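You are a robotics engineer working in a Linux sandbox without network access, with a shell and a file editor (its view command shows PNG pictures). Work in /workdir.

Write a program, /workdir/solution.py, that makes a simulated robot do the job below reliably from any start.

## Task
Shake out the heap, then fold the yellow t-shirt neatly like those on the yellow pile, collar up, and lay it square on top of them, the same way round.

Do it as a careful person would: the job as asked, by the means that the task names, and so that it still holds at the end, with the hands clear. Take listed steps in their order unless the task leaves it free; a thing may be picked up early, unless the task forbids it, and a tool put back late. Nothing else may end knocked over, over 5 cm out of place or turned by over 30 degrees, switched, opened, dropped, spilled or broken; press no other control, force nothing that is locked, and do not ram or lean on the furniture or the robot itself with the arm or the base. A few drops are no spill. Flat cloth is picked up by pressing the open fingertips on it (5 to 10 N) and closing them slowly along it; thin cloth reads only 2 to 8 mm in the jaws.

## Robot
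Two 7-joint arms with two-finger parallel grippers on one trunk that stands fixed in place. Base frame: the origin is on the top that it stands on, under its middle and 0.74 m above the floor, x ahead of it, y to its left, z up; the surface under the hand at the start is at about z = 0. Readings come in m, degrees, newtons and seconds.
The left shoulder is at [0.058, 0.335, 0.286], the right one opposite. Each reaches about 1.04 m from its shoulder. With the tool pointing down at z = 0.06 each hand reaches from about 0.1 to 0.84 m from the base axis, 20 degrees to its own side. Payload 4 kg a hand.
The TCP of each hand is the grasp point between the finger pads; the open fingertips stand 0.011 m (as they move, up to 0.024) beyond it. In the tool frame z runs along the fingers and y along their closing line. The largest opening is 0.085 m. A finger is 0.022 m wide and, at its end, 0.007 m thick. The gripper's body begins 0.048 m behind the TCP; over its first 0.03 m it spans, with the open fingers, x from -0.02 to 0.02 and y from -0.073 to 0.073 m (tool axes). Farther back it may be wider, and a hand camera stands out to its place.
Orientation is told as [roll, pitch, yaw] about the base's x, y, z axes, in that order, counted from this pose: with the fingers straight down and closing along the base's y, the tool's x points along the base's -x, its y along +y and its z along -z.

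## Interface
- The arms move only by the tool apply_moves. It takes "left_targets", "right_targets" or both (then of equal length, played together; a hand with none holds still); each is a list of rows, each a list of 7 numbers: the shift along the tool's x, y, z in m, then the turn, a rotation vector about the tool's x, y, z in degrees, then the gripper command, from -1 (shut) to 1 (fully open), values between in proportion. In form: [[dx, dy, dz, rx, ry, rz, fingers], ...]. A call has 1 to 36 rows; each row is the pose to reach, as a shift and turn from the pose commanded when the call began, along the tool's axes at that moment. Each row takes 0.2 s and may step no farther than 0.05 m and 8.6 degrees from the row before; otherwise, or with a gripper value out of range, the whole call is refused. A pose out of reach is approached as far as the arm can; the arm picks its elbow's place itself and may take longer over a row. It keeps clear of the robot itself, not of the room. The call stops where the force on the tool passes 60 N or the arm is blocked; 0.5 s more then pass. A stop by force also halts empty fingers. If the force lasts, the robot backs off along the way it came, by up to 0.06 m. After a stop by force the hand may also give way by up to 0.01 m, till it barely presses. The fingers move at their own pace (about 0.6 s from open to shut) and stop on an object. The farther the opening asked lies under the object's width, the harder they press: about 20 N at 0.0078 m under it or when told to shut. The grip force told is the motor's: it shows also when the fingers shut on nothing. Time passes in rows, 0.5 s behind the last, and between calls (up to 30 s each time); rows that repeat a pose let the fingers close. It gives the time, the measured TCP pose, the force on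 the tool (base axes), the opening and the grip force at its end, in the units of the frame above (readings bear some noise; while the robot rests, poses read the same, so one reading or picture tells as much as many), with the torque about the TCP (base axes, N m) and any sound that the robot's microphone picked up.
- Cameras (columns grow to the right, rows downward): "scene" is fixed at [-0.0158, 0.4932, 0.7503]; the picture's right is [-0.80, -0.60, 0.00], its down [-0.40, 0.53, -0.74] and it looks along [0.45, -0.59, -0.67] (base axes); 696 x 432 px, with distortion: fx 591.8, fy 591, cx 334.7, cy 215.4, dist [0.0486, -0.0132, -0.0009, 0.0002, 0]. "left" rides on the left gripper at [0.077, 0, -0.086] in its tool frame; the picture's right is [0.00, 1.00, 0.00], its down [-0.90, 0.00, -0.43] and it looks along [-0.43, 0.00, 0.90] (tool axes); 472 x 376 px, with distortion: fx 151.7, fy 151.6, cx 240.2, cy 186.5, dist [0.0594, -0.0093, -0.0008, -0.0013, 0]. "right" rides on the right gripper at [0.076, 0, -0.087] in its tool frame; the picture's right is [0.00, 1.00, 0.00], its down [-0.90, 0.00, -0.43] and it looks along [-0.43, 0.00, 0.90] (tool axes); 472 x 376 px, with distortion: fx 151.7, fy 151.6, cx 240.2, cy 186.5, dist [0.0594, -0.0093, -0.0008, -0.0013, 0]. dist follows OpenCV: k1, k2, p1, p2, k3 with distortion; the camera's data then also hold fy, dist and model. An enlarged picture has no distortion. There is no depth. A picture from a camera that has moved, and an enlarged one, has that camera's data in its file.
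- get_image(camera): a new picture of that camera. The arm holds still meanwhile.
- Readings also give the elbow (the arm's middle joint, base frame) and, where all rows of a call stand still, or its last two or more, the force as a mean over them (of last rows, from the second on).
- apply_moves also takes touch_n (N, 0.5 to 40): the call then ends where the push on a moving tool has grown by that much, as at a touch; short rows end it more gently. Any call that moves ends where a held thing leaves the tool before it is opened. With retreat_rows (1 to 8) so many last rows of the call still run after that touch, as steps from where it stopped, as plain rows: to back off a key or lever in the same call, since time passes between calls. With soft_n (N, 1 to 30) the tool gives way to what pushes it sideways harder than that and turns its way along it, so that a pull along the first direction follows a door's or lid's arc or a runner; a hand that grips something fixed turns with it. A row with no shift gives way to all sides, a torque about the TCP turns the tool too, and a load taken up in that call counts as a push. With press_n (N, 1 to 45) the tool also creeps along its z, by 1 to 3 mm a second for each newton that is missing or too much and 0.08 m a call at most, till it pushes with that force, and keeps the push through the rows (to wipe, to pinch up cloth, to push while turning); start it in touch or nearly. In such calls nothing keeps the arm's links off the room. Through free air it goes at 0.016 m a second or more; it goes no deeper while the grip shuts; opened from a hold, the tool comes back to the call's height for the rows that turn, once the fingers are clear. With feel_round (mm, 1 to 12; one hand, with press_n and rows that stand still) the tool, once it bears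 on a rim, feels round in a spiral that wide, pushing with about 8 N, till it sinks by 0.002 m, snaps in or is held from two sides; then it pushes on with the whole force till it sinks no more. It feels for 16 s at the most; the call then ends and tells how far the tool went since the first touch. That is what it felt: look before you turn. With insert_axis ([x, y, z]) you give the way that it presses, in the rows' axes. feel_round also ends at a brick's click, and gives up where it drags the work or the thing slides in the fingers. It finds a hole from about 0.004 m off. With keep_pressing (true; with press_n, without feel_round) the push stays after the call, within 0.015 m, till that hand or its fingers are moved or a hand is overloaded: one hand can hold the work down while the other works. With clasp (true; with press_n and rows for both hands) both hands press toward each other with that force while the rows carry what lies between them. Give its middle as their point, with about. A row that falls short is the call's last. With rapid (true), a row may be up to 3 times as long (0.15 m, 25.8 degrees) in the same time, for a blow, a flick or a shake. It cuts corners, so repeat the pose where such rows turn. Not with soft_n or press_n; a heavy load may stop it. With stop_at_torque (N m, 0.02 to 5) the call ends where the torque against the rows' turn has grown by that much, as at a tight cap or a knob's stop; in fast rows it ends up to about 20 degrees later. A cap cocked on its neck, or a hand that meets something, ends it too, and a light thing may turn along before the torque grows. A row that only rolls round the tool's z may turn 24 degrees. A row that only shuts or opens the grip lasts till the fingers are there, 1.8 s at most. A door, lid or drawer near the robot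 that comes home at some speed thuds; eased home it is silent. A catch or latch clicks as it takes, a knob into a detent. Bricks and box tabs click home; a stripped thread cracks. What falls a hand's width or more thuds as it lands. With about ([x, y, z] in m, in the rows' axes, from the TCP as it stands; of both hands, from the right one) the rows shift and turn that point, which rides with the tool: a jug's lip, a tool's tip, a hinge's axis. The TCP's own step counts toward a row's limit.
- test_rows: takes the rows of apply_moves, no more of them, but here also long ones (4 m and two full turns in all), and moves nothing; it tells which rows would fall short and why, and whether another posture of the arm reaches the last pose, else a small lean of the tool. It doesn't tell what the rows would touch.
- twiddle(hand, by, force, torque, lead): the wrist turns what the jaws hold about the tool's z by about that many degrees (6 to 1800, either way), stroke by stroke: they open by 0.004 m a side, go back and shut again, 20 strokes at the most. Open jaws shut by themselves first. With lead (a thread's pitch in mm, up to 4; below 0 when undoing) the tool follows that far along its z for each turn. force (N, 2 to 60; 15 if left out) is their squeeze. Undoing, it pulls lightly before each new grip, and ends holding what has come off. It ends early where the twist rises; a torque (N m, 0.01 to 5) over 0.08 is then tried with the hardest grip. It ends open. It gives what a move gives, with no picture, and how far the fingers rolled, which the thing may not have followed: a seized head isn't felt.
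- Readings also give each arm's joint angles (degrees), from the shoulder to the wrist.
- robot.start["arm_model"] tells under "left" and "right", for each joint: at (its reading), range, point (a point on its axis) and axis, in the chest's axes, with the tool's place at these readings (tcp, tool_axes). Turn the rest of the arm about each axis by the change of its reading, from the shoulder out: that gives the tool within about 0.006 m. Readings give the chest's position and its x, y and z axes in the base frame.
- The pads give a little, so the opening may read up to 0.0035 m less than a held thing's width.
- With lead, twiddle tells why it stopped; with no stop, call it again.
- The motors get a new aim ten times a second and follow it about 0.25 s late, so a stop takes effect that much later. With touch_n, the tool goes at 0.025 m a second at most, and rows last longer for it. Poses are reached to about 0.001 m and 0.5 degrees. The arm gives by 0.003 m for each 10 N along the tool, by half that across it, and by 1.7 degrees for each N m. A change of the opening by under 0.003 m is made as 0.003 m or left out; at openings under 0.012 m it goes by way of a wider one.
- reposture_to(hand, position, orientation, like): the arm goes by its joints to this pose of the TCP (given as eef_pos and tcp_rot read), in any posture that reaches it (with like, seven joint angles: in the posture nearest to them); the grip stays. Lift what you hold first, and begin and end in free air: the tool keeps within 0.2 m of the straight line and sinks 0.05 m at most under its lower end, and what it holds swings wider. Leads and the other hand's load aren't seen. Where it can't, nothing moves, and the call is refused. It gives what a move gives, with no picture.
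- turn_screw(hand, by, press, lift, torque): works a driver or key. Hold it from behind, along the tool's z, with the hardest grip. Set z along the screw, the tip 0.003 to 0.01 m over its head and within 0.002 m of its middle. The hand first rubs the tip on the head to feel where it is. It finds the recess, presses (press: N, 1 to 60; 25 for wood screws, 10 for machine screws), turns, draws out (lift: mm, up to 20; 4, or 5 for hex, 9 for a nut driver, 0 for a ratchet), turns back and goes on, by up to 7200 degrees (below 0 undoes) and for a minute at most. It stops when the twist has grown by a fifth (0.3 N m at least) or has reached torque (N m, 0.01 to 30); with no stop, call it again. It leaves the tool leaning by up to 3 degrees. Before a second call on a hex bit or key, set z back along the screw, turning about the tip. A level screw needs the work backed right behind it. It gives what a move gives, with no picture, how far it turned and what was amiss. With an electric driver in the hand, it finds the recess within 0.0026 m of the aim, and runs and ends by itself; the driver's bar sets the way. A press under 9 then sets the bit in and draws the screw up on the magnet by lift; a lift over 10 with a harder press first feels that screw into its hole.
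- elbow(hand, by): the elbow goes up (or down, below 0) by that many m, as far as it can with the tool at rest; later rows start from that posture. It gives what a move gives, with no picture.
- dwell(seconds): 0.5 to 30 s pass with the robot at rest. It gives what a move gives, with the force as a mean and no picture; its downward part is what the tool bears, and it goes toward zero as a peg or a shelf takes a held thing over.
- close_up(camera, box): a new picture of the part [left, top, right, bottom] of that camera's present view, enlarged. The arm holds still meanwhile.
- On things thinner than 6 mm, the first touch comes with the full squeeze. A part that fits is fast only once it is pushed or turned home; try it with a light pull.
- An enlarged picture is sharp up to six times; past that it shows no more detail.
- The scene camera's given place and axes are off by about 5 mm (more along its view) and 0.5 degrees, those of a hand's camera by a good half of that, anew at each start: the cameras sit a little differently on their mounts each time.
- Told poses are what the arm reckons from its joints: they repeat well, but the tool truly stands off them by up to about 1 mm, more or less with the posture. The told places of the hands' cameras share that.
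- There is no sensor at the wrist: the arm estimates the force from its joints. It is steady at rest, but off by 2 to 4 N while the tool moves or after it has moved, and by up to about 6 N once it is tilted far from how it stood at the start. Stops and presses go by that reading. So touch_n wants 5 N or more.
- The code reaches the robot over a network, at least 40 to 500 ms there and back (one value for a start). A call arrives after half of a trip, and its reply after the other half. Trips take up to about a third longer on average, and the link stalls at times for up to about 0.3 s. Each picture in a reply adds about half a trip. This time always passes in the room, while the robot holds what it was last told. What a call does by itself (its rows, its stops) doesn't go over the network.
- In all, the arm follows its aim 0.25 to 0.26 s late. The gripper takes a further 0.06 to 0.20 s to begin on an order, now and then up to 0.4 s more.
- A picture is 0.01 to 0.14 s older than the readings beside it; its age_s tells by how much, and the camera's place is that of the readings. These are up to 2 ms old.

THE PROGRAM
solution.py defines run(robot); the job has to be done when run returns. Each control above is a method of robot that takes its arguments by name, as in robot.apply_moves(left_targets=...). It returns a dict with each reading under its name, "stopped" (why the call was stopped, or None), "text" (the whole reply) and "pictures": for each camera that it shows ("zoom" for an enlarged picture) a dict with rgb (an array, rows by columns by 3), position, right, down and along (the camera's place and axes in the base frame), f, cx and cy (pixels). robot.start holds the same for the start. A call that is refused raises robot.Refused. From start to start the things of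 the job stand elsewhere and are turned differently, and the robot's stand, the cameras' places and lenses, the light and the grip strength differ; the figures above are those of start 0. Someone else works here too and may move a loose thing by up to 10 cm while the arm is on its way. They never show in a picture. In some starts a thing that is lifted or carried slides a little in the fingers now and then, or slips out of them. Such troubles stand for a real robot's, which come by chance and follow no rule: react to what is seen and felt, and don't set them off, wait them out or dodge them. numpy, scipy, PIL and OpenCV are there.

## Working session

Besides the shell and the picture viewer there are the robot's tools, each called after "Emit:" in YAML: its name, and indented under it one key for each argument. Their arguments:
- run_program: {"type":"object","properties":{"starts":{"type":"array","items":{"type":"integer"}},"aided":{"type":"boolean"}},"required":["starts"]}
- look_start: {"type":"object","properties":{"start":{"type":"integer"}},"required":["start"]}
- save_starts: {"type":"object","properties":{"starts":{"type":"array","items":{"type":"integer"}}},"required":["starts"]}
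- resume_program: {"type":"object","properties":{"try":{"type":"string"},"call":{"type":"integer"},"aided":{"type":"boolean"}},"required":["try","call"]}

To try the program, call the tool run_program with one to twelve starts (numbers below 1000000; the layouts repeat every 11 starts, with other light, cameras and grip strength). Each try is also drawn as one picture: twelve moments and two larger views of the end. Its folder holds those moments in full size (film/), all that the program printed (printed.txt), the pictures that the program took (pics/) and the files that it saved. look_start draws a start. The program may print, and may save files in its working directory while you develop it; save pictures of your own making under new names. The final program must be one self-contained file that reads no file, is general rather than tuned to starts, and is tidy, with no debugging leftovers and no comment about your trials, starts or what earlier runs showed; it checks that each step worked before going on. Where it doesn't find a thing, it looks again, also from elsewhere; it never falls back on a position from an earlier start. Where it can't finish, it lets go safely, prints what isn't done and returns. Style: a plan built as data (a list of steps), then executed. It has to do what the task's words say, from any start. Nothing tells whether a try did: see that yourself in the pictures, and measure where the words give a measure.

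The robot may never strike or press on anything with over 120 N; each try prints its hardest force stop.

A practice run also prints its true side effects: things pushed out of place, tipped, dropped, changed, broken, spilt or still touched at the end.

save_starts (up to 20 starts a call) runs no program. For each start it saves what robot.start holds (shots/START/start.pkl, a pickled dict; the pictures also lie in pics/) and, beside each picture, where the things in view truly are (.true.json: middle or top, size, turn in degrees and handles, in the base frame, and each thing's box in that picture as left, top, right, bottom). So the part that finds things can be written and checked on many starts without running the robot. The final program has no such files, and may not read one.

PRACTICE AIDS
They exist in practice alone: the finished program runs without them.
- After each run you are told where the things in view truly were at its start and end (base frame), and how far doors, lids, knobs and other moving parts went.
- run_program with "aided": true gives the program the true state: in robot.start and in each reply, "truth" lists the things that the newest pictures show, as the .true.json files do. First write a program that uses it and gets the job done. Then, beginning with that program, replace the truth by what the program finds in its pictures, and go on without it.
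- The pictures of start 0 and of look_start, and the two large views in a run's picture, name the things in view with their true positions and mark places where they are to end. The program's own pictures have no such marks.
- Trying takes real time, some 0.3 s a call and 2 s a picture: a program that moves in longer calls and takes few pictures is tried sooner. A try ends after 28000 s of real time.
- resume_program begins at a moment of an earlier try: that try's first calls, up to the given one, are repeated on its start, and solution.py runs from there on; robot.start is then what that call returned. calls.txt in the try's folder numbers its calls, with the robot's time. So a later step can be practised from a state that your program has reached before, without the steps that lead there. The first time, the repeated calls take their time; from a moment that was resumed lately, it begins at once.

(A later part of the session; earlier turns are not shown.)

```bash
cd /workdir; cat src/a_base.py src/b_arms.py
```

```text
"""Shake out a heaped t-shirt, fold it and lay it on the pile, collar up.

Lengths are in metres and angles in degrees, in the base frame. A hand's pose is
(x, y, z, yaw, lean x, lean y): where its closed fingertips are, how it is turned about the
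vertical, and how far its fingers point away from straight down, toward x and y.
"""
import contextlib
import itertools
from collections import namedtuple
from functools import partial

import cv2
import numpy as np
from scipy import ndimage
from scipy.interpolate import interp1d
from scipy.linalg import block_diag
from scipy.spatial.transform import Rotation
from scipy.stats import theilslopes

HANDS = ("left", "right")
SIDES = np.array([1.0, -1.0])


class Trouble(Exception):
    """A step did not work."""


# ---------------------------------------------------------------- plane geometry

def vec(*values):
    return np.array(values, float)


def length(v):
    return np.linalg.norm(v, axis=-1)


def unit(v):
    return v / np.maximum(length(v), 1e-9)[..., None]


def dot(a, b):
    return (a * b).sum(-1)


def across(v):
    """The vector turned a quarter turn to the left."""
    return np.stack([-v[..., 1], v[..., 0]], -1)


def bearing(v):
    return np.degrees(np.arctan2(v[..., 1], v[..., 0]))


def toward(angle):
    return np.stack([np.cos(np.radians(angle)), np.sin(np.radians(angle))], -1)


def wrapped(angle, about=0.0):
    return about + (angle - about + 180) % 360 - 180


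def raised(xy, z):
    return np.concatenate([xy, np.broadcast_to(z, xy.shape[:-1])[..., None]], -1)


def excess(value):
    return np.maximum(value, 0.0)


# ---------------------------------------------------------------- the arms

SHOULDERS = vec((0.058, 0.335, 0.286), (0.058, -0.335, 0.286))
UPPER_ARM, FOREARM = 0.421, 0.314
FINGERTIP = 0.024                    # closed fingertips beyond the TCP
WRIST = 0.31 + FINGERTIP             # wrist centre behind the fingertips
WIDE_OPEN = 0.085
JOINT_ENDS = vec(165, 120, 60, 141, 150, 113, 165)   # beyond these an arm is about to wind up
# Balls that enclose a hand: x, y, z in tool axes from the fingertips, and radius.
HAND_BALLS = vec((0, 0.022, -0.014, 0.013), (0, -0.022, -0.014, 0.013),
                 (0, 0.034, -0.05, 0.018), (0, -0.034, -0.05, 0.018),
                 (0, 0.044, -0.09, 0.024), (0, -0.044, -0.09, 0.024),
                 (0.072, 0, -0.125, 0.03), (0.055, 0, -0.21, 0.04), (0, 0, -0.135, 0.044),
                 (0, 0, -0.195, 0.047), (0, 0, -0.265, 0.047), (0, 0, -WRIST, 0.052))
FOREARM_BALLS, UPPER_ARM_BALLS = (0.25, 0.5, 0.75, 1), (0.2, 0.4, 0.6, 0.8)
RADII = np.r_[HAND_BALLS[:, 3], 0.045, 0.045, 0.045, 0.055, 0.05, 0.05, 0.05, 0.05]
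SHY_RADII = RADII + 0.022 * (np.arange(len(RADII)) >= len(HAND_BALLS))   # toward the other arm
LOWER_ARM = slice(0, 16)
UP = vec(0, 0, 1)
# The robot's fixed parts as capsules (end, end, radius): two columns and the post.
TRUNK = [(vec(0.06, 0.33, 0), vec(0.06, 0.33, 0.29), 0.052),
         (vec(0.06, -0.33, 0), vec(0.06, -0.33, 0.29), 0.052),
         (vec(0, 0, 0), vec(0, 0, 0.03), 0.052),
         (vec(0.02, 0, 0.06), vec(-0.1, 0, 0.06), 0.04),
         (vec(0.01, 0, 0.07), vec(-0.19, 0, 0.92), 0.028)]

# How far a pose may stray from its aim at unit cost: in place, upward, in yaw, in lean across
# the closing line and in lean along it.
LOOSE = (0.15, 0.15, 120, 40, 40)
VIEWING = (0.03, 0.03, 120, 8, 8)
CARRYING = (0.001, 0.01, 30, 30, 30)
LAYING = (0.001, 0.005, 15, 15, 15)
PINCHING = (0.001, 0.001, 8, 7, 1.5)
PLUCKING = (0.001, 0.001, 70, 20, 1.5)
FIXED = (1e-4, 1e-4, 0.05, 0.05, 0.05)

Aim = namedtuple("Aim", "pose slack")


def aim(xy, z, yaw, slack, lean=(0, 0)):
    return Aim(vec(*xy, z, yaw, *lean), slack)


def tool_axes(pose):
    """The tool's x, y and z axes as the rows of a matrix."""
    lean = np.radians(pose[..., 4:6])
    tilt = length(lean)[..., None]
    sine, versine = np.sinc(tilt / np.pi), np.sinc(tilt / (2 * np.pi)) ** 2 / 2
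    level = toward(pose[..., 3])
    axes = []
    for axis in (-level, across(level)):
        share = dot(lean, axis)[..., None]
        axes.append(np.concatenate([axis - versine * share * lean, sine * share], -1))
    return np.stack(axes + [np.concatenate([lean * sine, -np.cos(tilt)], -1)], -2)


def natural_yaw(hand, xy):
    """The yaw at which the last joint is in the middle of its range."""
    return bearing(xy - SHOULDERS[hand, :2]) + 180


def crossing(left, right):
    """How far the line between the hands is turned from that which keeps each arm on its side."""
    middle = (left + right) / 2
    natural = unit(middle - SHOULDERS[1, :2]) - unit(middle - SHOULDERS[0, :2])
    return wrapped(bearing(left - right) - bearing(natural))


def posture(poses, elbows):
    """Both arms, with the elbows toward given ways: enclosing balls, reach, and the wrist's
    bend, its margin against flipping over and its twist."""
    axes = tool_axes(poses)
    hand = poses[..., None, :3] + HAND_BALLS[:, :3] @ axes
    wrist = hand[..., -1, :]
    reach, out = length(wrist - SHOULDERS), unit(wrist - SHOULDERS)
    span = np.clip(reach, 0.15, UPPER_ARM + FOREARM - 0.005)[..., None]
    along = (span ** 2 + UPPER_ARM ** 2 - FOREARM ** 2) / (2 * span)
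    aside = unit(elbows - out * dot(out, elbows)[..., None])
    elbow = SHOULDERS + out * along + aside * np.sqrt(excess(UPPER_ARM ** 2 - along ** 2))
    links = [wrist + (elbow - wrist) * part for part in FOREARM_BALLS]
    links += [elbow + (SHOULDERS - elbow) * part for part in UPPER_ARM_BALLS]
    forearm = unit(wrist - elbow)
    bend = np.degrees(np.arccos(np.clip(dot(forearm, axes[..., 2, :]), -1, 1)))
    hinge, plain = np.cross(forearm, axes[..., 2, :]), np.cross(aside, out)
    margin = np.degrees(np.arctan2(dot(hinge, plain), dot(forearm, axes[..., 2, :]))
                        + 0.6 * abs(dot(plain, axes[..., 2, :])))
    hinge = hinge * dot(hinge, plain)[..., None] + 0.05 * plain
    twist = np.degrees(np.arctan2(dot(hinge, axes[..., 0, :]), -dot(hinge, axes[..., 1, :])))
    twist = wrapped(twist, poses[..., 3] - bearing(out) - 180)
    return np.concatenate([hand, np.stack(links, -2)], -2), reach, bend, margin, twist


def trunk_distance(points):
    gaps = []
    for start, end, radius in TRUNK:
        part = np.clip(dot(points - start, end - start) / dot(end - start, end - start), 0, 1)
        gaps.append(length(points - start - part[..., None] * (end - start)) - radius)
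    return np.min(gaps, 0)


def strain(poses, room, elbows=UP, caution=0):
    """How far pairs of poses go beyond the arms' limits and clearances; about 1 is harmless."""
    balls, reach, bend, margin, twist = posture(poses, elbows)
    left, right = balls[..., 0, :, :], balls[..., 1, :, :]
    squares = (dot(left, left)[..., None] + dot(right, right)[..., None, :]
               - 2 * left @ right.swapaxes(-1, -2))
    apart = np.sqrt(excess(squares)) - SHY_RADII[:, None] - SHY_RADII
    lower, radii = balls[..., LOWER_ARM, :], RADII[LOWER_ARM]
    gap = 0.018 + 0.01 * caution
    terms = [excess(reach - 0.695 + 0.01 * caution) / 0.005, excess(0.285 - reach) / 0.006,
             excess(bend - 106 + 4 * caution) / 2.5, excess(27 - margin) / 5,
             excess(abs(twist) - 135 + 15 * caution) / 8, twist / 250,
             excess(abs(crossing(poses[..., 0, :2], poses[..., 1, :2])) - 105) / 6,
             excess(gap - apart.min(-1)) / 0.004, excess(gap - apart.min(-2)) / 0.004,
             excess(gap - trunk_distance(lower) + radii) / 0.005,
             excess(0.008 - lower[..., 2:, 2] + radii[2:]) / 0.004,
             excess(length(poses[..., 4:]) - 80) / 2]
    if room:
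        terms.append(room.crowding(lower, radii))
    return np.concatenate([term.reshape(poses.shape[:-2] + (-1,)) for term in terms], -1)


def descend(misfit, smooth, shift):
    """Lowers the squares of the misfits of a path's shifts, and their roughness, by damped steps."""
    def cost(trial):
        return (misfit(trial) ** 2).sum() + trial.ravel() @ smooth @ trial.ravel()

    best, damping = cost(shift), 0.3
    for _ in range(40):
        now = misfit(shift)
        slope = (misfit(shift + 1e-3 * np.eye(12)[:, None]) - now).transpose(1, 0, 2) / 1e-3
        matrix = smooth + block_diag(*(slope @ slope.transpose(0, 2, 1)))
        gradient = (slope @ now[..., None]).ravel() + smooth @ shift.ravel()
        while damping < 1e4:
            change = np.linalg.solve(matrix + damping * np.eye(len(matrix)), -gradient)
            trial = shift + change.reshape(shift.shape) / max(1, abs(change).max() / 1.2)
            gain = best - cost(trial)
            if gain > 0:
                shift, best, damping = trial, best - gain, damping / 3
                break
            damping = damping * 5 + 0.05
        if gain < 0.002 * best + 0.01:
            break
    return shift, best


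def fit_path(aims, straining, stiffness=1.0):
    """Poses as near to the aims (a list of pairs) as the strain allows, and what they cost."""
    wanted = np.array([[one.pose for one in pair] for pair in aims])
    place, rise, turn, sideways, along = np.array([[one.slack for one in pair] for pair in aims]).T.swapaxes(1, 2)
    scale = vec(0.04, 0.04, 0.04, 18, 14, 14)
    level_aim = toward(wanted[..., 3])

    def poses_at(shift):
        return wanted + shift.reshape(shift.shape[:-1] + (2, 6)) * scale

    def misfit(shift):
        poses = poses_at(shift)
        off, level = poses - wanted, toward(poses[..., 3])
        return np.concatenate([
            off[..., 0] / place, off[..., 1] / place, off[..., 2] / np.where(off[..., 2] < 0, place, rise),
            off[..., 3] / turn,
            (dot(poses[..., 4:], level) - dot(wanted[..., 4:], level_aim)) / sideways,
            (dot(poses[..., 4:], across(level)) - dot(wanted[..., 4:], across(level_aim))) / along,
            straining(poses)], -1)

    steps = np.kron(np.diff(np.eye(len(aims)), axis=0), np.eye(12)) * stiffness
    upright = -wanted * (np.arange(6) > 3) * (along[..., None] > 5) / scale
    fits = []
    for start in (0 * upright, upright):
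        fits.append(descend(misfit, steps.T @ steps, start.reshape(-1, 12)))
        if fits[-1][1] < 25:
            break
    shift, cost = min(fits, key=lambda fit: fit[1])
    return poses_at(shift), cost


def finer(path, parts):
    ticks = np.arange(len(path))
    return interp1d(ticks, path, axis=0)(np.linspace(0, ticks[-1], parts * ticks[-1] + 1))


class Joints:
    """Foresees where the elbows go: the arms follow the hands with the least joint motion."""

    def __init__(self, start):
        self.at, self.points, self.axes, self.tcp, self.tool = (
            np.array([start["arm_model"][name][key] for name in HANDS])
            for key in ("at", "point", "axis", "tcp", "tool_axes"))
        self.chest = vec(*start["chest position"])

    def forward(self, angles):
        """The joints' points and axes, the TCP and the tool's axes, of both arms."""
        turns = (self.axes * (angles - self.at)[..., None]).reshape(-1, 3)
        turns = Rotation.from_rotvec(-turns, degrees=True).as_matrix().reshape(2, 7, 3, 3)
        turn, shift, points, axes = np.eye(3), self.chest, [], []
        for k in range(7):
            points.append(self.points[:, k, None] @ turn + shift)
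            axes.append(self.axes[:, k, None] @ turn)
            turn = turns[:, k] @ turn
            shift = points[-1] - self.points[:, k, None] @ turn
        return np.hstack(points), np.hstack(axes), self.tcp[:, None] @ turn + shift, self.tool @ turn

    def along(self, angles, path):
        """The ways from shoulder to elbow and the joint angles at each pose of a path."""
        elbows, track = [], []
        for before, pose in zip(np.concatenate([path[:1], path]), path):
            for part in (0.25, 0.5, 0.75, 1):
                points, axes, tcp, tool = self.forward(angles)
                goal = before + (pose - before) * part
                wanted = tool_axes(goal)
                error = np.c_[goal[:, :3] - FINGERTIP * wanted[:, 2] - tcp[:, 0],
                              np.cross(tool, wanted).sum(1) / 2]
                slopes = np.concatenate([np.cross(axes, tcp - points), axes], -1)
                push = np.linalg.solve(slopes.swapaxes(1, 2) @ slopes + 2e-4 * np.eye(6), error[..., None])
                angles = angles + np.degrees(slopes @ push)[..., 0]
                angles[:, 3] = np.maximum(angles[:, 3], 20)
            elbows.append(self.forward(angles)[0][:, 3] - SHOULDERS)
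            track.append(angles)
        return np.array(elbows), np.array(track)


class Arms:
    """Moves the two hands along paths that keep clear of the robot and the room."""

    def __init__(self, robot):
        self.robot = robot
        self.reading = robot.start
        self.joints = Joints(robot.start)
        self.room = None
        self.opening = vec(*(self.width(hand) for hand in (0, 1)))

    def width(self, hand):
        return self.reading[HANDS[hand] + "_gripper_width"]

    def force(self, hand):
        return vec(*self.reading[HANDS[hand] + "_wrist_force"])

    def angles(self):
        return np.array([self.reading[name + "_joint angles"] for name in HANDS], float)

    def poses(self):
        poses = np.zeros((2, 6))
        for hand, name in enumerate(HANDS):
            turn = Rotation.from_euler("xyz", self.reading[name + "_tcp_rot"], degrees=True)
            axes = (turn.as_matrix() * vec(-1, 1, -1)).T
            pose = poses[hand]
            pose[:3] = vec(*self.reading[name + "_eef_pos"]) + FINGERTIP * axes[2]
            pose[4:] = unit(axes[2, :2]) * np.degrees(np.arccos(np.clip(-axes[2, 2], -1, 1)))
            yaw = bearing(tool_axes(pose)[:2] @ axes[0] * vec(1, -1))
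            twist = self.angles()[hand, 6] * (2 * hand - 1)
            pose[3] = wrapped(yaw, natural_yaw(hand, (pose[:3] - WRIST * axes[2])[:2]) + twist)
        return poses

    def play(self, poses, openings=None, hands=(0, 1), **options):
        """Runs through pairs of poses, one row each. Tells whether they were in reach."""
        poses = np.array(poses)
        openings = np.broadcast_to(self.opening if openings is None else openings, (len(poses), 2))
        while len(poses):
            now = self.poses()
            turned = abs(poses[:, :, 3:] - now[:, 3:]).sum(-1).max(-1)
            count = max(1, min(36, np.argmax(np.append(turned, 999) > 170)))
            rows = {}
            for hand in hands:
                start, axes = tool_axes(now[hand]), tool_axes(poses[:count, hand])
                shift = poses[:count, hand, :3] - now[hand, :3] - FINGERTIP * (axes[:, 2] - start[2])
                turn = Rotation.from_matrix(start @ axes.transpose(0, 2, 1)).as_rotvec(degrees=True)
                fingers = np.clip(2 * openings[:count, hand] / WIDE_OPEN - 1, -1, 1)
                rows[HANDS[hand] + "_targets"] = np.c_[shift @ start.T, turn, fingers].tolist()
            self.reading = self.robot.apply_moves(**rows, **options)
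            self.opening = openings[count - 1].copy()
            if "out of reach" in self.reading["text"] or "arm near" in str(self.reading["stopped"]):
                return False
            if self.reading["stopped"]:
                raise Trouble(str(self.reading["stopped"]))
            poses, openings = poses[count:], openings[count:]
        return True

    def follow(self, path, speed=1.0, opening=None, rest=0):
        """Goes through the poses of a path in even rows. Tells whether the hands arrived."""
        now = self.poses()
        now[:, 3] = wrapped(now[:, 3], path[0, :, 3])
        path = np.concatenate([[now], path[1:]])
        steps = np.diff(path, axis=0)
        rows = np.maximum(length(steps[..., :3]) / (0.044 * speed), length(steps[..., 3:]) / 7.2)
        clock = np.r_[0, np.cumsum(rows.max(-1) + 1e-6)]
        ticks = np.linspace(0, clock[-1], int(np.ceil(clock[-1])) + 1)[1:]
        self.play(interp1d(clock, path, axis=0)(np.r_[ticks, [clock[-1]] * rest]), opening)
        off = self.poses() - path[-1]
        return length(off[:, :3]).max() < 0.01 and length(off[:, 4:]).max() < 6

    def plan(self, route, caution):
        """A path along a route of {hand: aim}; a hand without an aim only keeps out of the way.

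        Also gives the stage that each pose leads to; None for both if there is no clear way.
        """
        last = [Aim(pose, FIXED) for pose in self.poses()]
        aims, stages = [last], [0]
        for number, stage in enumerate(route):
            goal = [stage.get(hand, Aim(last[hand].pose, LOOSE)) for hand in (0, 1)]
            steps = np.array([b.pose - a.pose for a, b in zip(last, goal)])
            count = int(max(length(steps[:, :3]).max() / 0.07, length(steps[:, 3:]).max() / 25)
                        * (1 + caution / 2)) + 1
            for k in range(1, count):
                aims.append([Aim(a.pose + step * k / count, np.maximum(a.slack, b.slack))
                             for a, b, step in zip(last, goal, steps)])
            aims.append(goal)
            stages += [number] * count
            last = goal
        path, _ = fit_path(aims, partial(strain, room=self.room, caution=caution))
        strains = strain(finer(path, 3), self.room).max(-1)
        return (path, stages) if strains.max() < max(4, strains[0] + 1) else (None, None)

    def clear_run(self, path):
        """How many steps of a path the arms can take before a sinking elbow strains them."""
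        elbows, angles = self.joints.along(self.angles(), path)
        strains = np.maximum(strain(path, self.room, elbows).max(-1),
                             2.5 + (abs(angles) - JOINT_ENDS).max((1, 2)) / 3)
        harmless = strains < np.maximum(strain(path, self.room).max(-1) + 1, 2.5)
        return np.argmin(np.append(harmless[1:], False))

    def go(self, route, **options):
        """Follows a route, raising the elbows where needed; plans anew where an arm falls short."""
        for caution in range(3):
            path, stages = self.plan(route, caution)
            if path is None:
                continue
            done = 0
            while done < len(path) - 1:
                steps = self.clear_run(path[done:])
                if steps < 2 and done + steps < len(path) - 1 and self.raise_elbows():
                    steps = self.clear_run(path[done:])
                if not self.follow(path[done:done + max(steps, 1) + 1], **options):
                    break
                done += max(steps, 1)
            else:
                return
            reached = length(path[..., :3] - self.poses()[:, :3]).sum(-1).argmin()
            route = route[stages[min(reached + 1, len(path) - 1)]:]
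            self.raise_elbows()
        raise Trouble("the arms found no way")

    def raise_elbows(self):
        """Tells whether an elbow was low enough to be raised."""
        highest = posture(self.poses(), UP)[0][:, LOWER_ARM.stop - 1, 2]
        gains = highest - [self.reading[name + "_elbow"][2] for name in HANDS]
        for hand in np.flatnonzero(gains > 0.006):
            self.reading = self.robot.elbow(hand=HANDS[hand], by=float(gains[hand]))
        return gains.max() > 0.006

    def untwist(self):
        """Brings arms whose joints have wound up back to their plain posture, high in free air."""
        for hand, name in enumerate(HANDS):
            angles, pose = self.angles()[hand], self.poses()[hand]
            if abs(angles[[2, 4]]).max() > 55 or angles[5] < 0:
                wrist = pose[:3] - WRIST * tool_axes(pose)[2]
                heading = natural_yaw(hand, wrist[:2]) - 180
                sense, twist = 2 * hand - 1, wrapped(pose[3] - heading - 180)
                like = vec(heading * sense, 0, 0, angles[3], 0, 90, twist * sense)
                with contextlib.suppress(self.robot.Refused):
                    self.reading = self.robot.reposture_to(
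                        hand=name, position=self.reading[name + "_eef_pos"],
                        orientation=self.reading[name + "_tcp_rot"], like=like.tolist())

    def picture(self, hand):
        return self.robot.get_image(camera=HANDS[hand])["pictures"][HANDS[hand]]
```

```bash
cd /workdir; cat src/c_see.py src/d_room.py src/e_cloth.py
```

```text
# ---------------------------------------------------------------- pictures

def disc(radius):
    return cv2.getStructuringElement(cv2.MORPH_ELLIPSE, (2 * radius + 1,) * 2)


def morph(mask, operation, radius):
    return cv2.morphologyEx(mask.astype(np.uint8), operation, disc(radius)).astype(bool)


def blur(image, sigma):
    return cv2.GaussianBlur(image.astype(np.float32), (0, 0), sigma)


def pieces(mask, least):
    """The connected parts of a mask that have so many cells, the largest first."""
    labels, _ = ndimage.label(mask)
    sizes = np.bincount(labels.ravel())[1:]
    return [labels == k + 1 for k in np.argsort(-sizes) if sizes[k] >= least]


def project(picture, points):
    """Columns and rows of points in a hand's picture, and which of them it shows."""
    offset = points - picture["position"]
    depth = offset @ picture["along"]
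    x, y = (np.clip(offset @ picture[axis] / np.maximum(depth, 1e-3), -2, 2)
            for axis in ("right", "down"))
    past_fingers = (y < 0.12) | (abs(x) > 0.42 + 1.6 * y) | (abs(x) < 0.3) & (y < 0.55)
    shown = (depth > 0.01) & past_fingers
    if "dist" in picture:
        k1, k2, p1, p2, _ = picture["dist"]
        r2 = np.minimum(x * x + y * y, 4.5)
        gain = 1 + k1 * r2 + k2 * r2 * r2
        x, y = (x * gain + 2 * p1 * x * y + p2 * (r2 + 2 * x * x),
                y * gain + 2 * p2 * x * y + p1 * (r2 + 2 * y * y))
    column = picture["f"] * x + picture["cx"]
    row = picture.get("fy", picture["f"]) * y + picture["cy"]
    height, width = picture["rgb"].shape[:2]
    shown &= (column > 1) & (column < width - 2) & (row > 1) & (row < height - 2)
    return column.astype(np.float32), row.astype(np.float32), shown


def brightness(picture):
    return np.log(picture["rgb"].astype(np.float32) + 25).mean(-1)


def is_yellow(rgb):
    hue, saturation, value = cv2.split(cv2.cvtColor(rgb, cv2.COLOR_RGB2HSV))
    return (hue >= 15) & (hue <= 32) & (saturation > 120) & (value > 35)


class Place(namedtuple("Place", "centre angle")):
    """A frame on the table. For a shirt, its first axis points from the hem to the collar."""

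    def at(self, ahead, left=0.0):
        axis = toward(self.angle)
        return (self.centre + axis * np.asarray(ahead)[..., None]
                + across(axis) * np.asarray(left)[..., None])

    def local(self, xy):
        axis = toward(self.angle)
        return np.stack([dot(xy - self.centre, axis), dot(xy - self.centre, across(axis))], -1)


class Grid:
    """Square cells on the table, about the centre of a place."""

    def __init__(self, place, half, cell):
        self.place, self.half, self.cell = place, half, cell
        self.ticks = np.arange(-half, half + cell / 2, cell)
        self.xy = place.at(*np.meshgrid(self.ticks, self.ticks, indexing="ij"))

    def index(self, xy):
        return (self.place.local(xy) + self.half) / self.cell

    def sample(self, field, xy):
        index = np.moveaxis(self.index(xy), -1, 0)
        return ndimage.map_coordinates(field, index, output=float, order=1, mode="nearest")

    def view(self, picture, z=0.0, image=None):
        """A picture as it falls on the cells at a height, and which cells it shows."""
        column, row, shown = project(picture, raised(self.xy, z))
        image = picture["rgb"] if image is None else image
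        return cv2.remap(image, column, row, cv2.INTER_LINEAR), shown

    def clearance(self, mask):
        """The distance of each cell from the mask, below zero inside it."""
        if not mask.any():
            return np.full(mask.shape, 2 * self.half)
        return self.cell * (ndimage.distance_transform_edt(~mask)
                            - ndimage.distance_transform_edt(mask))


# ---------------------------------------------------------------- the room

MAP = Grid(Place(vec(0.2, 0), 0.0), 0.8, 0.005)
CLUTTER_TOP = 0.045


def yellow_things(pictures):
    """Masks of the yellow things on the map, as most pictures see them."""
    views = [MAP.view(picture, 0.025) for picture in pictures]
    votes = sum(is_yellow(rgb) & shown for rgb, shown in views)
    count = sum(shown.astype(int) for _, shown in views)
    return pieces(morph(votes > 0.4 * np.maximum(count, 1), cv2.MORPH_OPEN, 2), 300)


def plain_surfaces(pictures):
    """Masks of the bare table and of each wall, from pairs of pictures taken at once.

    Both are free of edges, but only on the table does the faint shading of a pair agree.
    """
    edges, shades, seen = [], [], []
    for picture in pictures:
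        light = blur(np.log(picture["rgb"] + 25.0), 1.1)
        edge = np.sqrt((cv2.Sobel(light, -1, 1, 0) ** 2 + cv2.Sobel(light, -1, 0, 1) ** 2).mean(-1))
        layers, shown = MAP.view(picture, 0.0, np.dstack([edge / 8, light.mean(-1)]))
        edges.append(layers[..., 0])
        shades.append(layers[..., 1])
        seen.append(shown & (length(MAP.xy - picture["position"][:2]) < 0.75))
    usual_edge = np.ma.median(np.ma.array(edges, mask=~np.array(seen)), axis=0).filled(1)
    plain = morph(usual_edge < 0.014, cv2.MORPH_OPEN, 3)
    inner = morph(plain, cv2.MORPH_ERODE, 3)
    shading = []
    for edge, shade, shown in zip(edges, shades, seen):
        weight = inner & shown & (edge < 0.03)
        fine, coarse = (blur(shade * weight, s) / (blur(weight, s) + 1e-6) for s in (1.5, 5))
        shading.append(np.clip(fine - coarse, -0.01, 0.01) * weight)
    first, second = np.array(shading[0::2]), np.array(shading[1::2])
    shared = (first != 0) & (second != 0)
    table, walls = np.zeros_like(plain), []
    for piece in pieces(plain, 100):
        a, b = first[shared & piece], second[shared & piece]
        if a @ b > 0.45 * np.sqrt((a @ a) * (b @ b)):
            table |= piece
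        elif piece.sum() > 3000 and len(a) > 1000:
            walls.append(piece)
    return table, walls


def wall_distance(wall):
    """How far each cell of the map lies in front of the straight foot of a wall."""
    normals = toward(np.arange(0, 360, 1.0))
    feet = np.quantile(MAP.xy[wall][::7] @ normals.T, 0.01, axis=0)
    return feet.max() - 0.037 - MAP.xy @ normals[feet.argmax()]


def surface_points(pictures):
    """Points in space on which several pictures, taken near one another, agree."""
    main = pictures[0]
    details = [blur(light, 1.2) - blur(light, 3.2) for light in map(brightness, pictures)]
    energy = blur(details[0] ** 2, 3)
    height, width = energy.shape
    pixels = np.stack(np.meshgrid(np.arange(width), np.arange(height)), -1).astype(np.float32)
    lens = vec((main["f"], 0, main["cx"]), (0, main["fy"], main["cy"]), (0, 0, 1))
    flat = cv2.undistortPoints(pixels.reshape(-1, 1, 2), lens, vec(*main["dist"]))
    rays = main["along"] + flat.reshape(height, width, 2) @ vec(main["right"], main["down"])
    usable = project(main, main["position"] + rays)[2] & (energy > 0.02 ** 2) & (rays[..., 2] < -0.2)
    rays /= np.maximum(-rays[..., 2:], 0.2)
    best, found = np.zeros((height, width)), np.zeros((height, width, 3))
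    for z in np.arange(-0.03, 0.33, 0.012):
        points, match = main["position"] + rays * (main["position"][2] - z), usable
        for picture, detail in zip(pictures[1:], details[1:]):
            column, row, shown = project(picture, points)
            other = cv2.remap(detail, column, row, cv2.INTER_LINEAR)
            likeness = blur(details[0] * other, 3) / np.sqrt(energy * blur(other ** 2, 3) + 1e-9)
            match = np.minimum(match, likeness * shown)
        better = match > best
        best[better], found[better] = match[better], points[better]
    return found[best > 0.85]


class Room:
    """Where the table is bare, and where low things, tall things and walls stand."""

    def __init__(self, pictures, points, yellow):
        table, walls = plain_surfaces(pictures)
        cloth = morph(yellow, cv2.MORPH_DILATE, 7)
        tops = np.zeros(table.shape)
        cells = np.clip(MAP.index(points[:, :2]).round().astype(int), 0, len(tops) - 1)
        np.maximum.at(tops, tuple(cells.T), points[:, 2])
        tops[cloth | (trunk_distance(raised(MAP.xy, 0.1)) < 0.04)] = 0
        tall = np.zeros_like(table)
        for piece in pieces(morph(tops > 0.08, cv2.MORPH_CLOSE, 2), 80):
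            tall |= piece
        self.top = tops[tall].max(initial=0) + 0.02
        self.from_tall = MAP.clearance(tall)
        self.from_walls = np.min([wall_distance(wall) for wall in walls] + [np.ones(tops.shape)], 0)
        self.table = (morph(table | cloth, cv2.MORPH_CLOSE, 5) & (self.from_tall > 0.04)
                      & (self.from_walls > 0) & (trunk_distance(raised(MAP.xy, 0.03)) > 0.01))
        self.from_clutter = MAP.clearance(~self.table)

    def set_pile(self, pile):
        covered = (abs(pile.local(MAP.xy)) < PILE_SIZE / 2 + 0.012).all(-1)
        self.from_clutter = MAP.clearance(~self.table | covered)

    def crowding(self, centres, radii):
        """How much too near balls are to each kind of thing; about 1 is harmless."""
        xy, z = centres[..., :2], centres[..., 2]
        gaps = (np.maximum(MAP.sample(self.from_clutter, xy) + 0.012, z - CLUTTER_TOP),
                np.maximum(MAP.sample(self.from_tall, xy), z - self.top) - 0.035,
                MAP.sample(self.from_walls, xy) - 0.03)
        return np.concatenate([excess(radii - gap) / 0.007 for gap in gaps], -1)


# ---------------------------------------------------------------- the shirts

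PILE_SIZE = vec(0.2, 0.18)           # a folded shirt: collar to fold, side to side
PILE_TOP = 0.04
NECKLINE = 0.025                     # least contrast of a front neckline
STITCHING = 0.045                    # and of a hem's stitches
HALF_LENGTH, HALF_WIDTH = 0.195, 0.146
FOLD_LINE = 0.085                    # the side folds, from the middle of the shirt
STRIP_GRIP = 0.07                    # the two grips on the folded strip, from its middle
ARMHOLE = vec(0.095, 0.135)          # middle of the armhole seam, from the middle of the shirt


class Outline:
    """A yellow thing in a picture, seen from above."""

    def __init__(self, picture, grid, mask, shown):
        self.picture, self.grid, self.mask = picture, grid, mask
        self.points = grid.xy[mask]
        self.centre = self.points.mean(0)
        self.area = len(self.points) * grid.cell ** 2
        rim = morph(mask, cv2.MORPH_DILATE, 2)
        self.whole = shown[rim].all() and not (rim[[0, -1]].any() or rim[:, [0, -1]].any())
        self.edge = grid.xy[mask & ~ndimage.binary_erosion(mask)]

    def covers(self, xy):
        return self.grid.sample(self.mask.view(np.uint8), xy)

    def farthest(self, score):
        """The point of the edge that scores most."""
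        return self.edge[np.argmax(score)]

    def inside(self, tip):
        """The spot at which to pinch a tip."""
        return self.points[length(self.points - tip) < 0.03].mean(0)

    def corners(self):
        """The sharp tips of the outline."""
        kernel = disc(15).astype(np.float32)
        share = cv2.filter2D(self.mask.astype(np.float32), -1, kernel / kernel.sum())
        share = self.grid.sample(share, self.edge)
        found = []
        for k in np.argsort(share):
            if share[k] < 0.42 and all(length(self.edge[k] - tip) > 0.04 for tip in found):
                found.append(self.edge[k])
        return found

    def rectangle(self):
        """The place and size of the smallest rectangle around it."""
        centre, size, angle = cv2.minAreaRect(self.edge.astype(np.float32))
        return Place(vec(*centre), angle), vec(*size) + self.grid.cell


def find_outline(picture, centre, z, half, other=None):
    """The outline of the yellow thing about a point, leaving out a folded other; None if there is none."""
    grid = Grid(Place(centre, 0.0), half, 0.002)
    rgb, shown = grid.view(picture, z)
    yellow = is_yellow(rgb) & shown
    if other:
        eye = picture["position"]
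        for level in (0.0, PILE_TOP):
            xy = eye[:2] + (grid.xy - eye[:2]) * (eye[2] - level) / (eye[2] - z)
            yellow &= (abs(other.local(xy)) > PILE_SIZE / 2 + 0.008).any(-1)
    found = pieces(morph(yellow, cv2.MORPH_OPEN, 2), 1500)
    if not found:
        return None
    nearness = np.exp(-(length(grid.xy - centre) / 0.15) ** 2)
    mask = max(found, key=lambda piece: nearness[piece].sum())
    return Outline(picture, grid, ndimage.binary_fill_holes(mask), shown)


def neckline_contrast(picture, collar, z):
    """How dark a line runs where a front neckline would, below a place at the collar's tips."""
    sweep, size = np.meshgrid(np.linspace(-65, 65, 41), np.linspace(0.04, 0.095, 45))
    light, best = blur(brightness(picture), 0.8), 0.0
    for ahead, left, wide in itertools.product((-0.01, 0, 0.01), np.linspace(-0.012, 0.012, 7),
                                               (0.72, 0.8, 0.9)):
        curve = toward(sweep) * size[..., None]
        xy = collar.at(ahead - curve[..., 0], left + wide * curve[..., 1])
        column, row, _ = project(picture, raised(xy, z))
        rings = cv2.remap(light, column, row, cv2.INTER_LINEAR)
        rings = ndimage.gaussian_filter1d(rings, 4, axis=0) - rings
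        best = max(best, np.median(rings, 1)[5:-5].max())
    return best


def as_folded(outline, z, tolerance):
    """The place of a neatly folded shirt with its collar ahead, or None if the outline is no such thing."""
    place, size = outline.rectangle()
    ways = [Place(place.centre, wrapped(place.angle + 90 * k)) for k in range(4)]
    contrast = [neckline_contrast(outline.picture, Place(way.at(size[k % 2] / 2), way.angle), z)
                for k, way in enumerate(ways)]
    best = np.argmax(contrast)
    neat = (outline.whole and contrast[best] > NECKLINE and outline.area > 0.82 * size.prod()
            and abs(np.roll(size, best) - PILE_SIZE).max() < tolerance)
    return ways[best] if neat else None


def patch(place, ahead, left):
    """Points that fill a rectangle, given by its ranges in a place's frame."""
    return place.at(*np.meshgrid(np.linspace(*ahead, 15), np.linspace(*left, 15)))


def stitching(outline, hem, half):
    """How dark a line runs all along an edge, a finger's breadth inside it."""
    stations = np.linspace(0.02 - half, half - 0.02, 48)
    edge = np.polyval(np.polyfit(stations, extent(outline, hem, 0, stations)[:, 0], 3), stations)
    xy = hem.at(edge + np.linspace(0.002, 0.022, 21)[:, None], stations)
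    column, row, _ = project(outline.picture, raised(xy, 0.004))
    light = cv2.remap(brightness(outline.picture), column, row, cv2.INTER_LINEAR)
    light = ndimage.gaussian_filter1d(light.reshape(21, 8, 6).mean(-1), 0.8, axis=0)
    dark = np.minimum(light[:-8], light[8:]) - light[4:-4]
    return np.sort(dark.max(0))[1] * (abs(edge).max() < 0.025)


def find_hem(outline):
    """The place of a shirt whose hem lies open in the outline, or None."""
    best, found = 0.16, None
    for a, b in itertools.permutations(outline.corners(), 2):
        half = length(a - b) / 2
        if not 0.12 < half < 0.16:
            continue
        hem = Place((a + b) / 2, bearing(a - b) - 90)
        wrong = (2 * (1 - outline.covers(patch(hem, (0.015, 0.15), (0.012 - half, half - 0.012))).mean())
                 + outline.covers(patch(hem, (-0.045, -0.018), (-half, half))).mean()
                 + sum(outline.covers(patch(hem, (0, 0.12), (side * 0.165, side * 0.19))).mean()
                       for side in (1, -1)) / 2
                 + abs(half - HALF_WIDTH) * 3)
        if wrong < 1 and stitching(outline, hem, half) > STITCHING:
            wrong /= 6
        if wrong < best:
            best, found = wrong, Place(hem.at(HALF_LENGTH), hem.angle)
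    return found


def extent(outline, place, axis, stations):
    """Where the cloth begins and ends along an axis of a place, at stations on the other axis."""
    points = place.local(outline.points)
    rows = [points[abs(points[:, 1 - axis] - station) < 0.004, axis] for station in stations]
    return np.array([(row.min(), row.max()) if len(row) else (0, 0) for row in rows])


def centred(outline, place, stations):
    """A shirt's place, set true by its sides at stations along it, and by its hem."""
    slope, offset = theilslopes(extent(outline, place, 1, stations).mean(1), stations)[:2]
    place = Place(place.at(0, offset), place.angle + np.degrees(np.arctan(slope)))
    hem = np.median(extent(outline, place, 0, np.linspace(-0.07, 0.07, 7))[:, 0])
    return Place(place.at(hem + HALF_LENGTH), place.angle)


def strip_ends(outline, place):
    """Where a shirt with its sides folded in begins and ends, under each of the two hands that take it."""
    return np.median([extent(outline, place, 0, SIDES * (STRIP_GRIP + off))
                      for off in (-0.006, 0, 0.006)], 0).T


def lies_flat(outline, place):
    """Whether the whole shirt lies open at a place, with both sleeves showing."""
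    points = place.local(outline.points)
    body = outline.covers(patch(place, (-0.18, 0.135), (-0.125, 0.125))).mean()
    sleeves = min(((points[:, 1] * side > HALF_WIDTH + 0.004) & (points[:, 0] > 0.03)).sum()
                  for side in SIDES)
    return (body > 0.985 and abs(points[:, 0].max() - HALF_LENGTH) < 0.02
            and sleeves * outline.grid.cell ** 2 > 0.0006)


def face_of(outline, place):
    """0 for a shirt that lies flat and face down, 1 for one face up, None if it is not flat."""
    if not lies_flat(outline, place):
        return None
    points = place.local(outline.points)
    collar = Place(place.at(points[abs(points[:, 1]) < 0.07, 0].max()), place.angle)
    return int(neckline_contrast(outline.picture, collar, 0.004) > NECKLINE)


def hem_corners(outline, place):
    """Where the side seams meet the hem, or the turned-in corners just above it."""
    hem = extent(outline, place, 0, SIDES * (HALF_WIDTH - 0.03))[:, 0]
    corners = []
    for start, side in zip(hem, SIDES):
        stations = start + np.arange(0, 0.04, 0.005)
        reach = (extent(outline, place, 1, stations + 0.02) * side).max(1)
        first = np.argmax(reach > reach.max() - 0.012)
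        corners.append(place.at(stations[first], side * reach[first]))
    return vec(*corners)


def folded_to(outline, place, side):
    """Whether a shirt lies smooth and straight, with one side folded in."""
    stations = np.linspace(-0.175, 0.15, 27)
    edge = extent(outline, place, 1, stations)[:, int(side > 0)] * side
    ends = np.median(extent(outline, place, 0, np.linspace(-0.06, 0.06, 7)), 0)
    return abs(edge - FOLD_LINE).max() < 0.02 and abs(abs(ends) - HALF_LENGTH).max() < 0.03


def cuff_of(outline, place, side):
    """The middle of a sleeve's end."""
    points = place.local(outline.points)
    sleeve = outline.points[(points[:, 1] * side > HALF_WIDTH + 0.004) & (points[:, 0] > -0.02)]
    way = unit(sleeve.mean(0) - place.at(ARMHOLE[0], side * (ARMHOLE[1] - 0.04)))
    reach = sleeve @ way
    end = sleeve[reach > reach.max() - 0.025]
    middle = end.mean(0)
    return middle + way * ((end - middle)[abs((end - middle) @ across(way)) < 0.012] @ way).max(initial=0)


def next_tips(outline, left_at):
    """Two tips by which to lift a shirt that was last laid down by one or two of its tips."""
    farthest = outline.farthest
    if len(left_at) == 1:
        far = farthest(length(outline.edge - left_at[0]))
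        return far, farthest(length(outline.edge - far))
    line = Place(left_at.mean(0), bearing(left_at[0] - left_at[1]))
    along, depth = line.local(outline.edge).T
    depth = depth * np.sign(line.local(outline.centre)[1])
    corners = [farthest(depth + side * 0.55 * along) for side in (1, -1)]
    depths = abs(line.local(vec(*corners))[:, 1])
    if length(corners[0] - corners[1]) > 0.17 and depths.min() > 0.24:
        return corners
    far = farthest(depth)
    return far, farthest(length(outline.edge - far) - 2 * excess(depth - 0.05))
```

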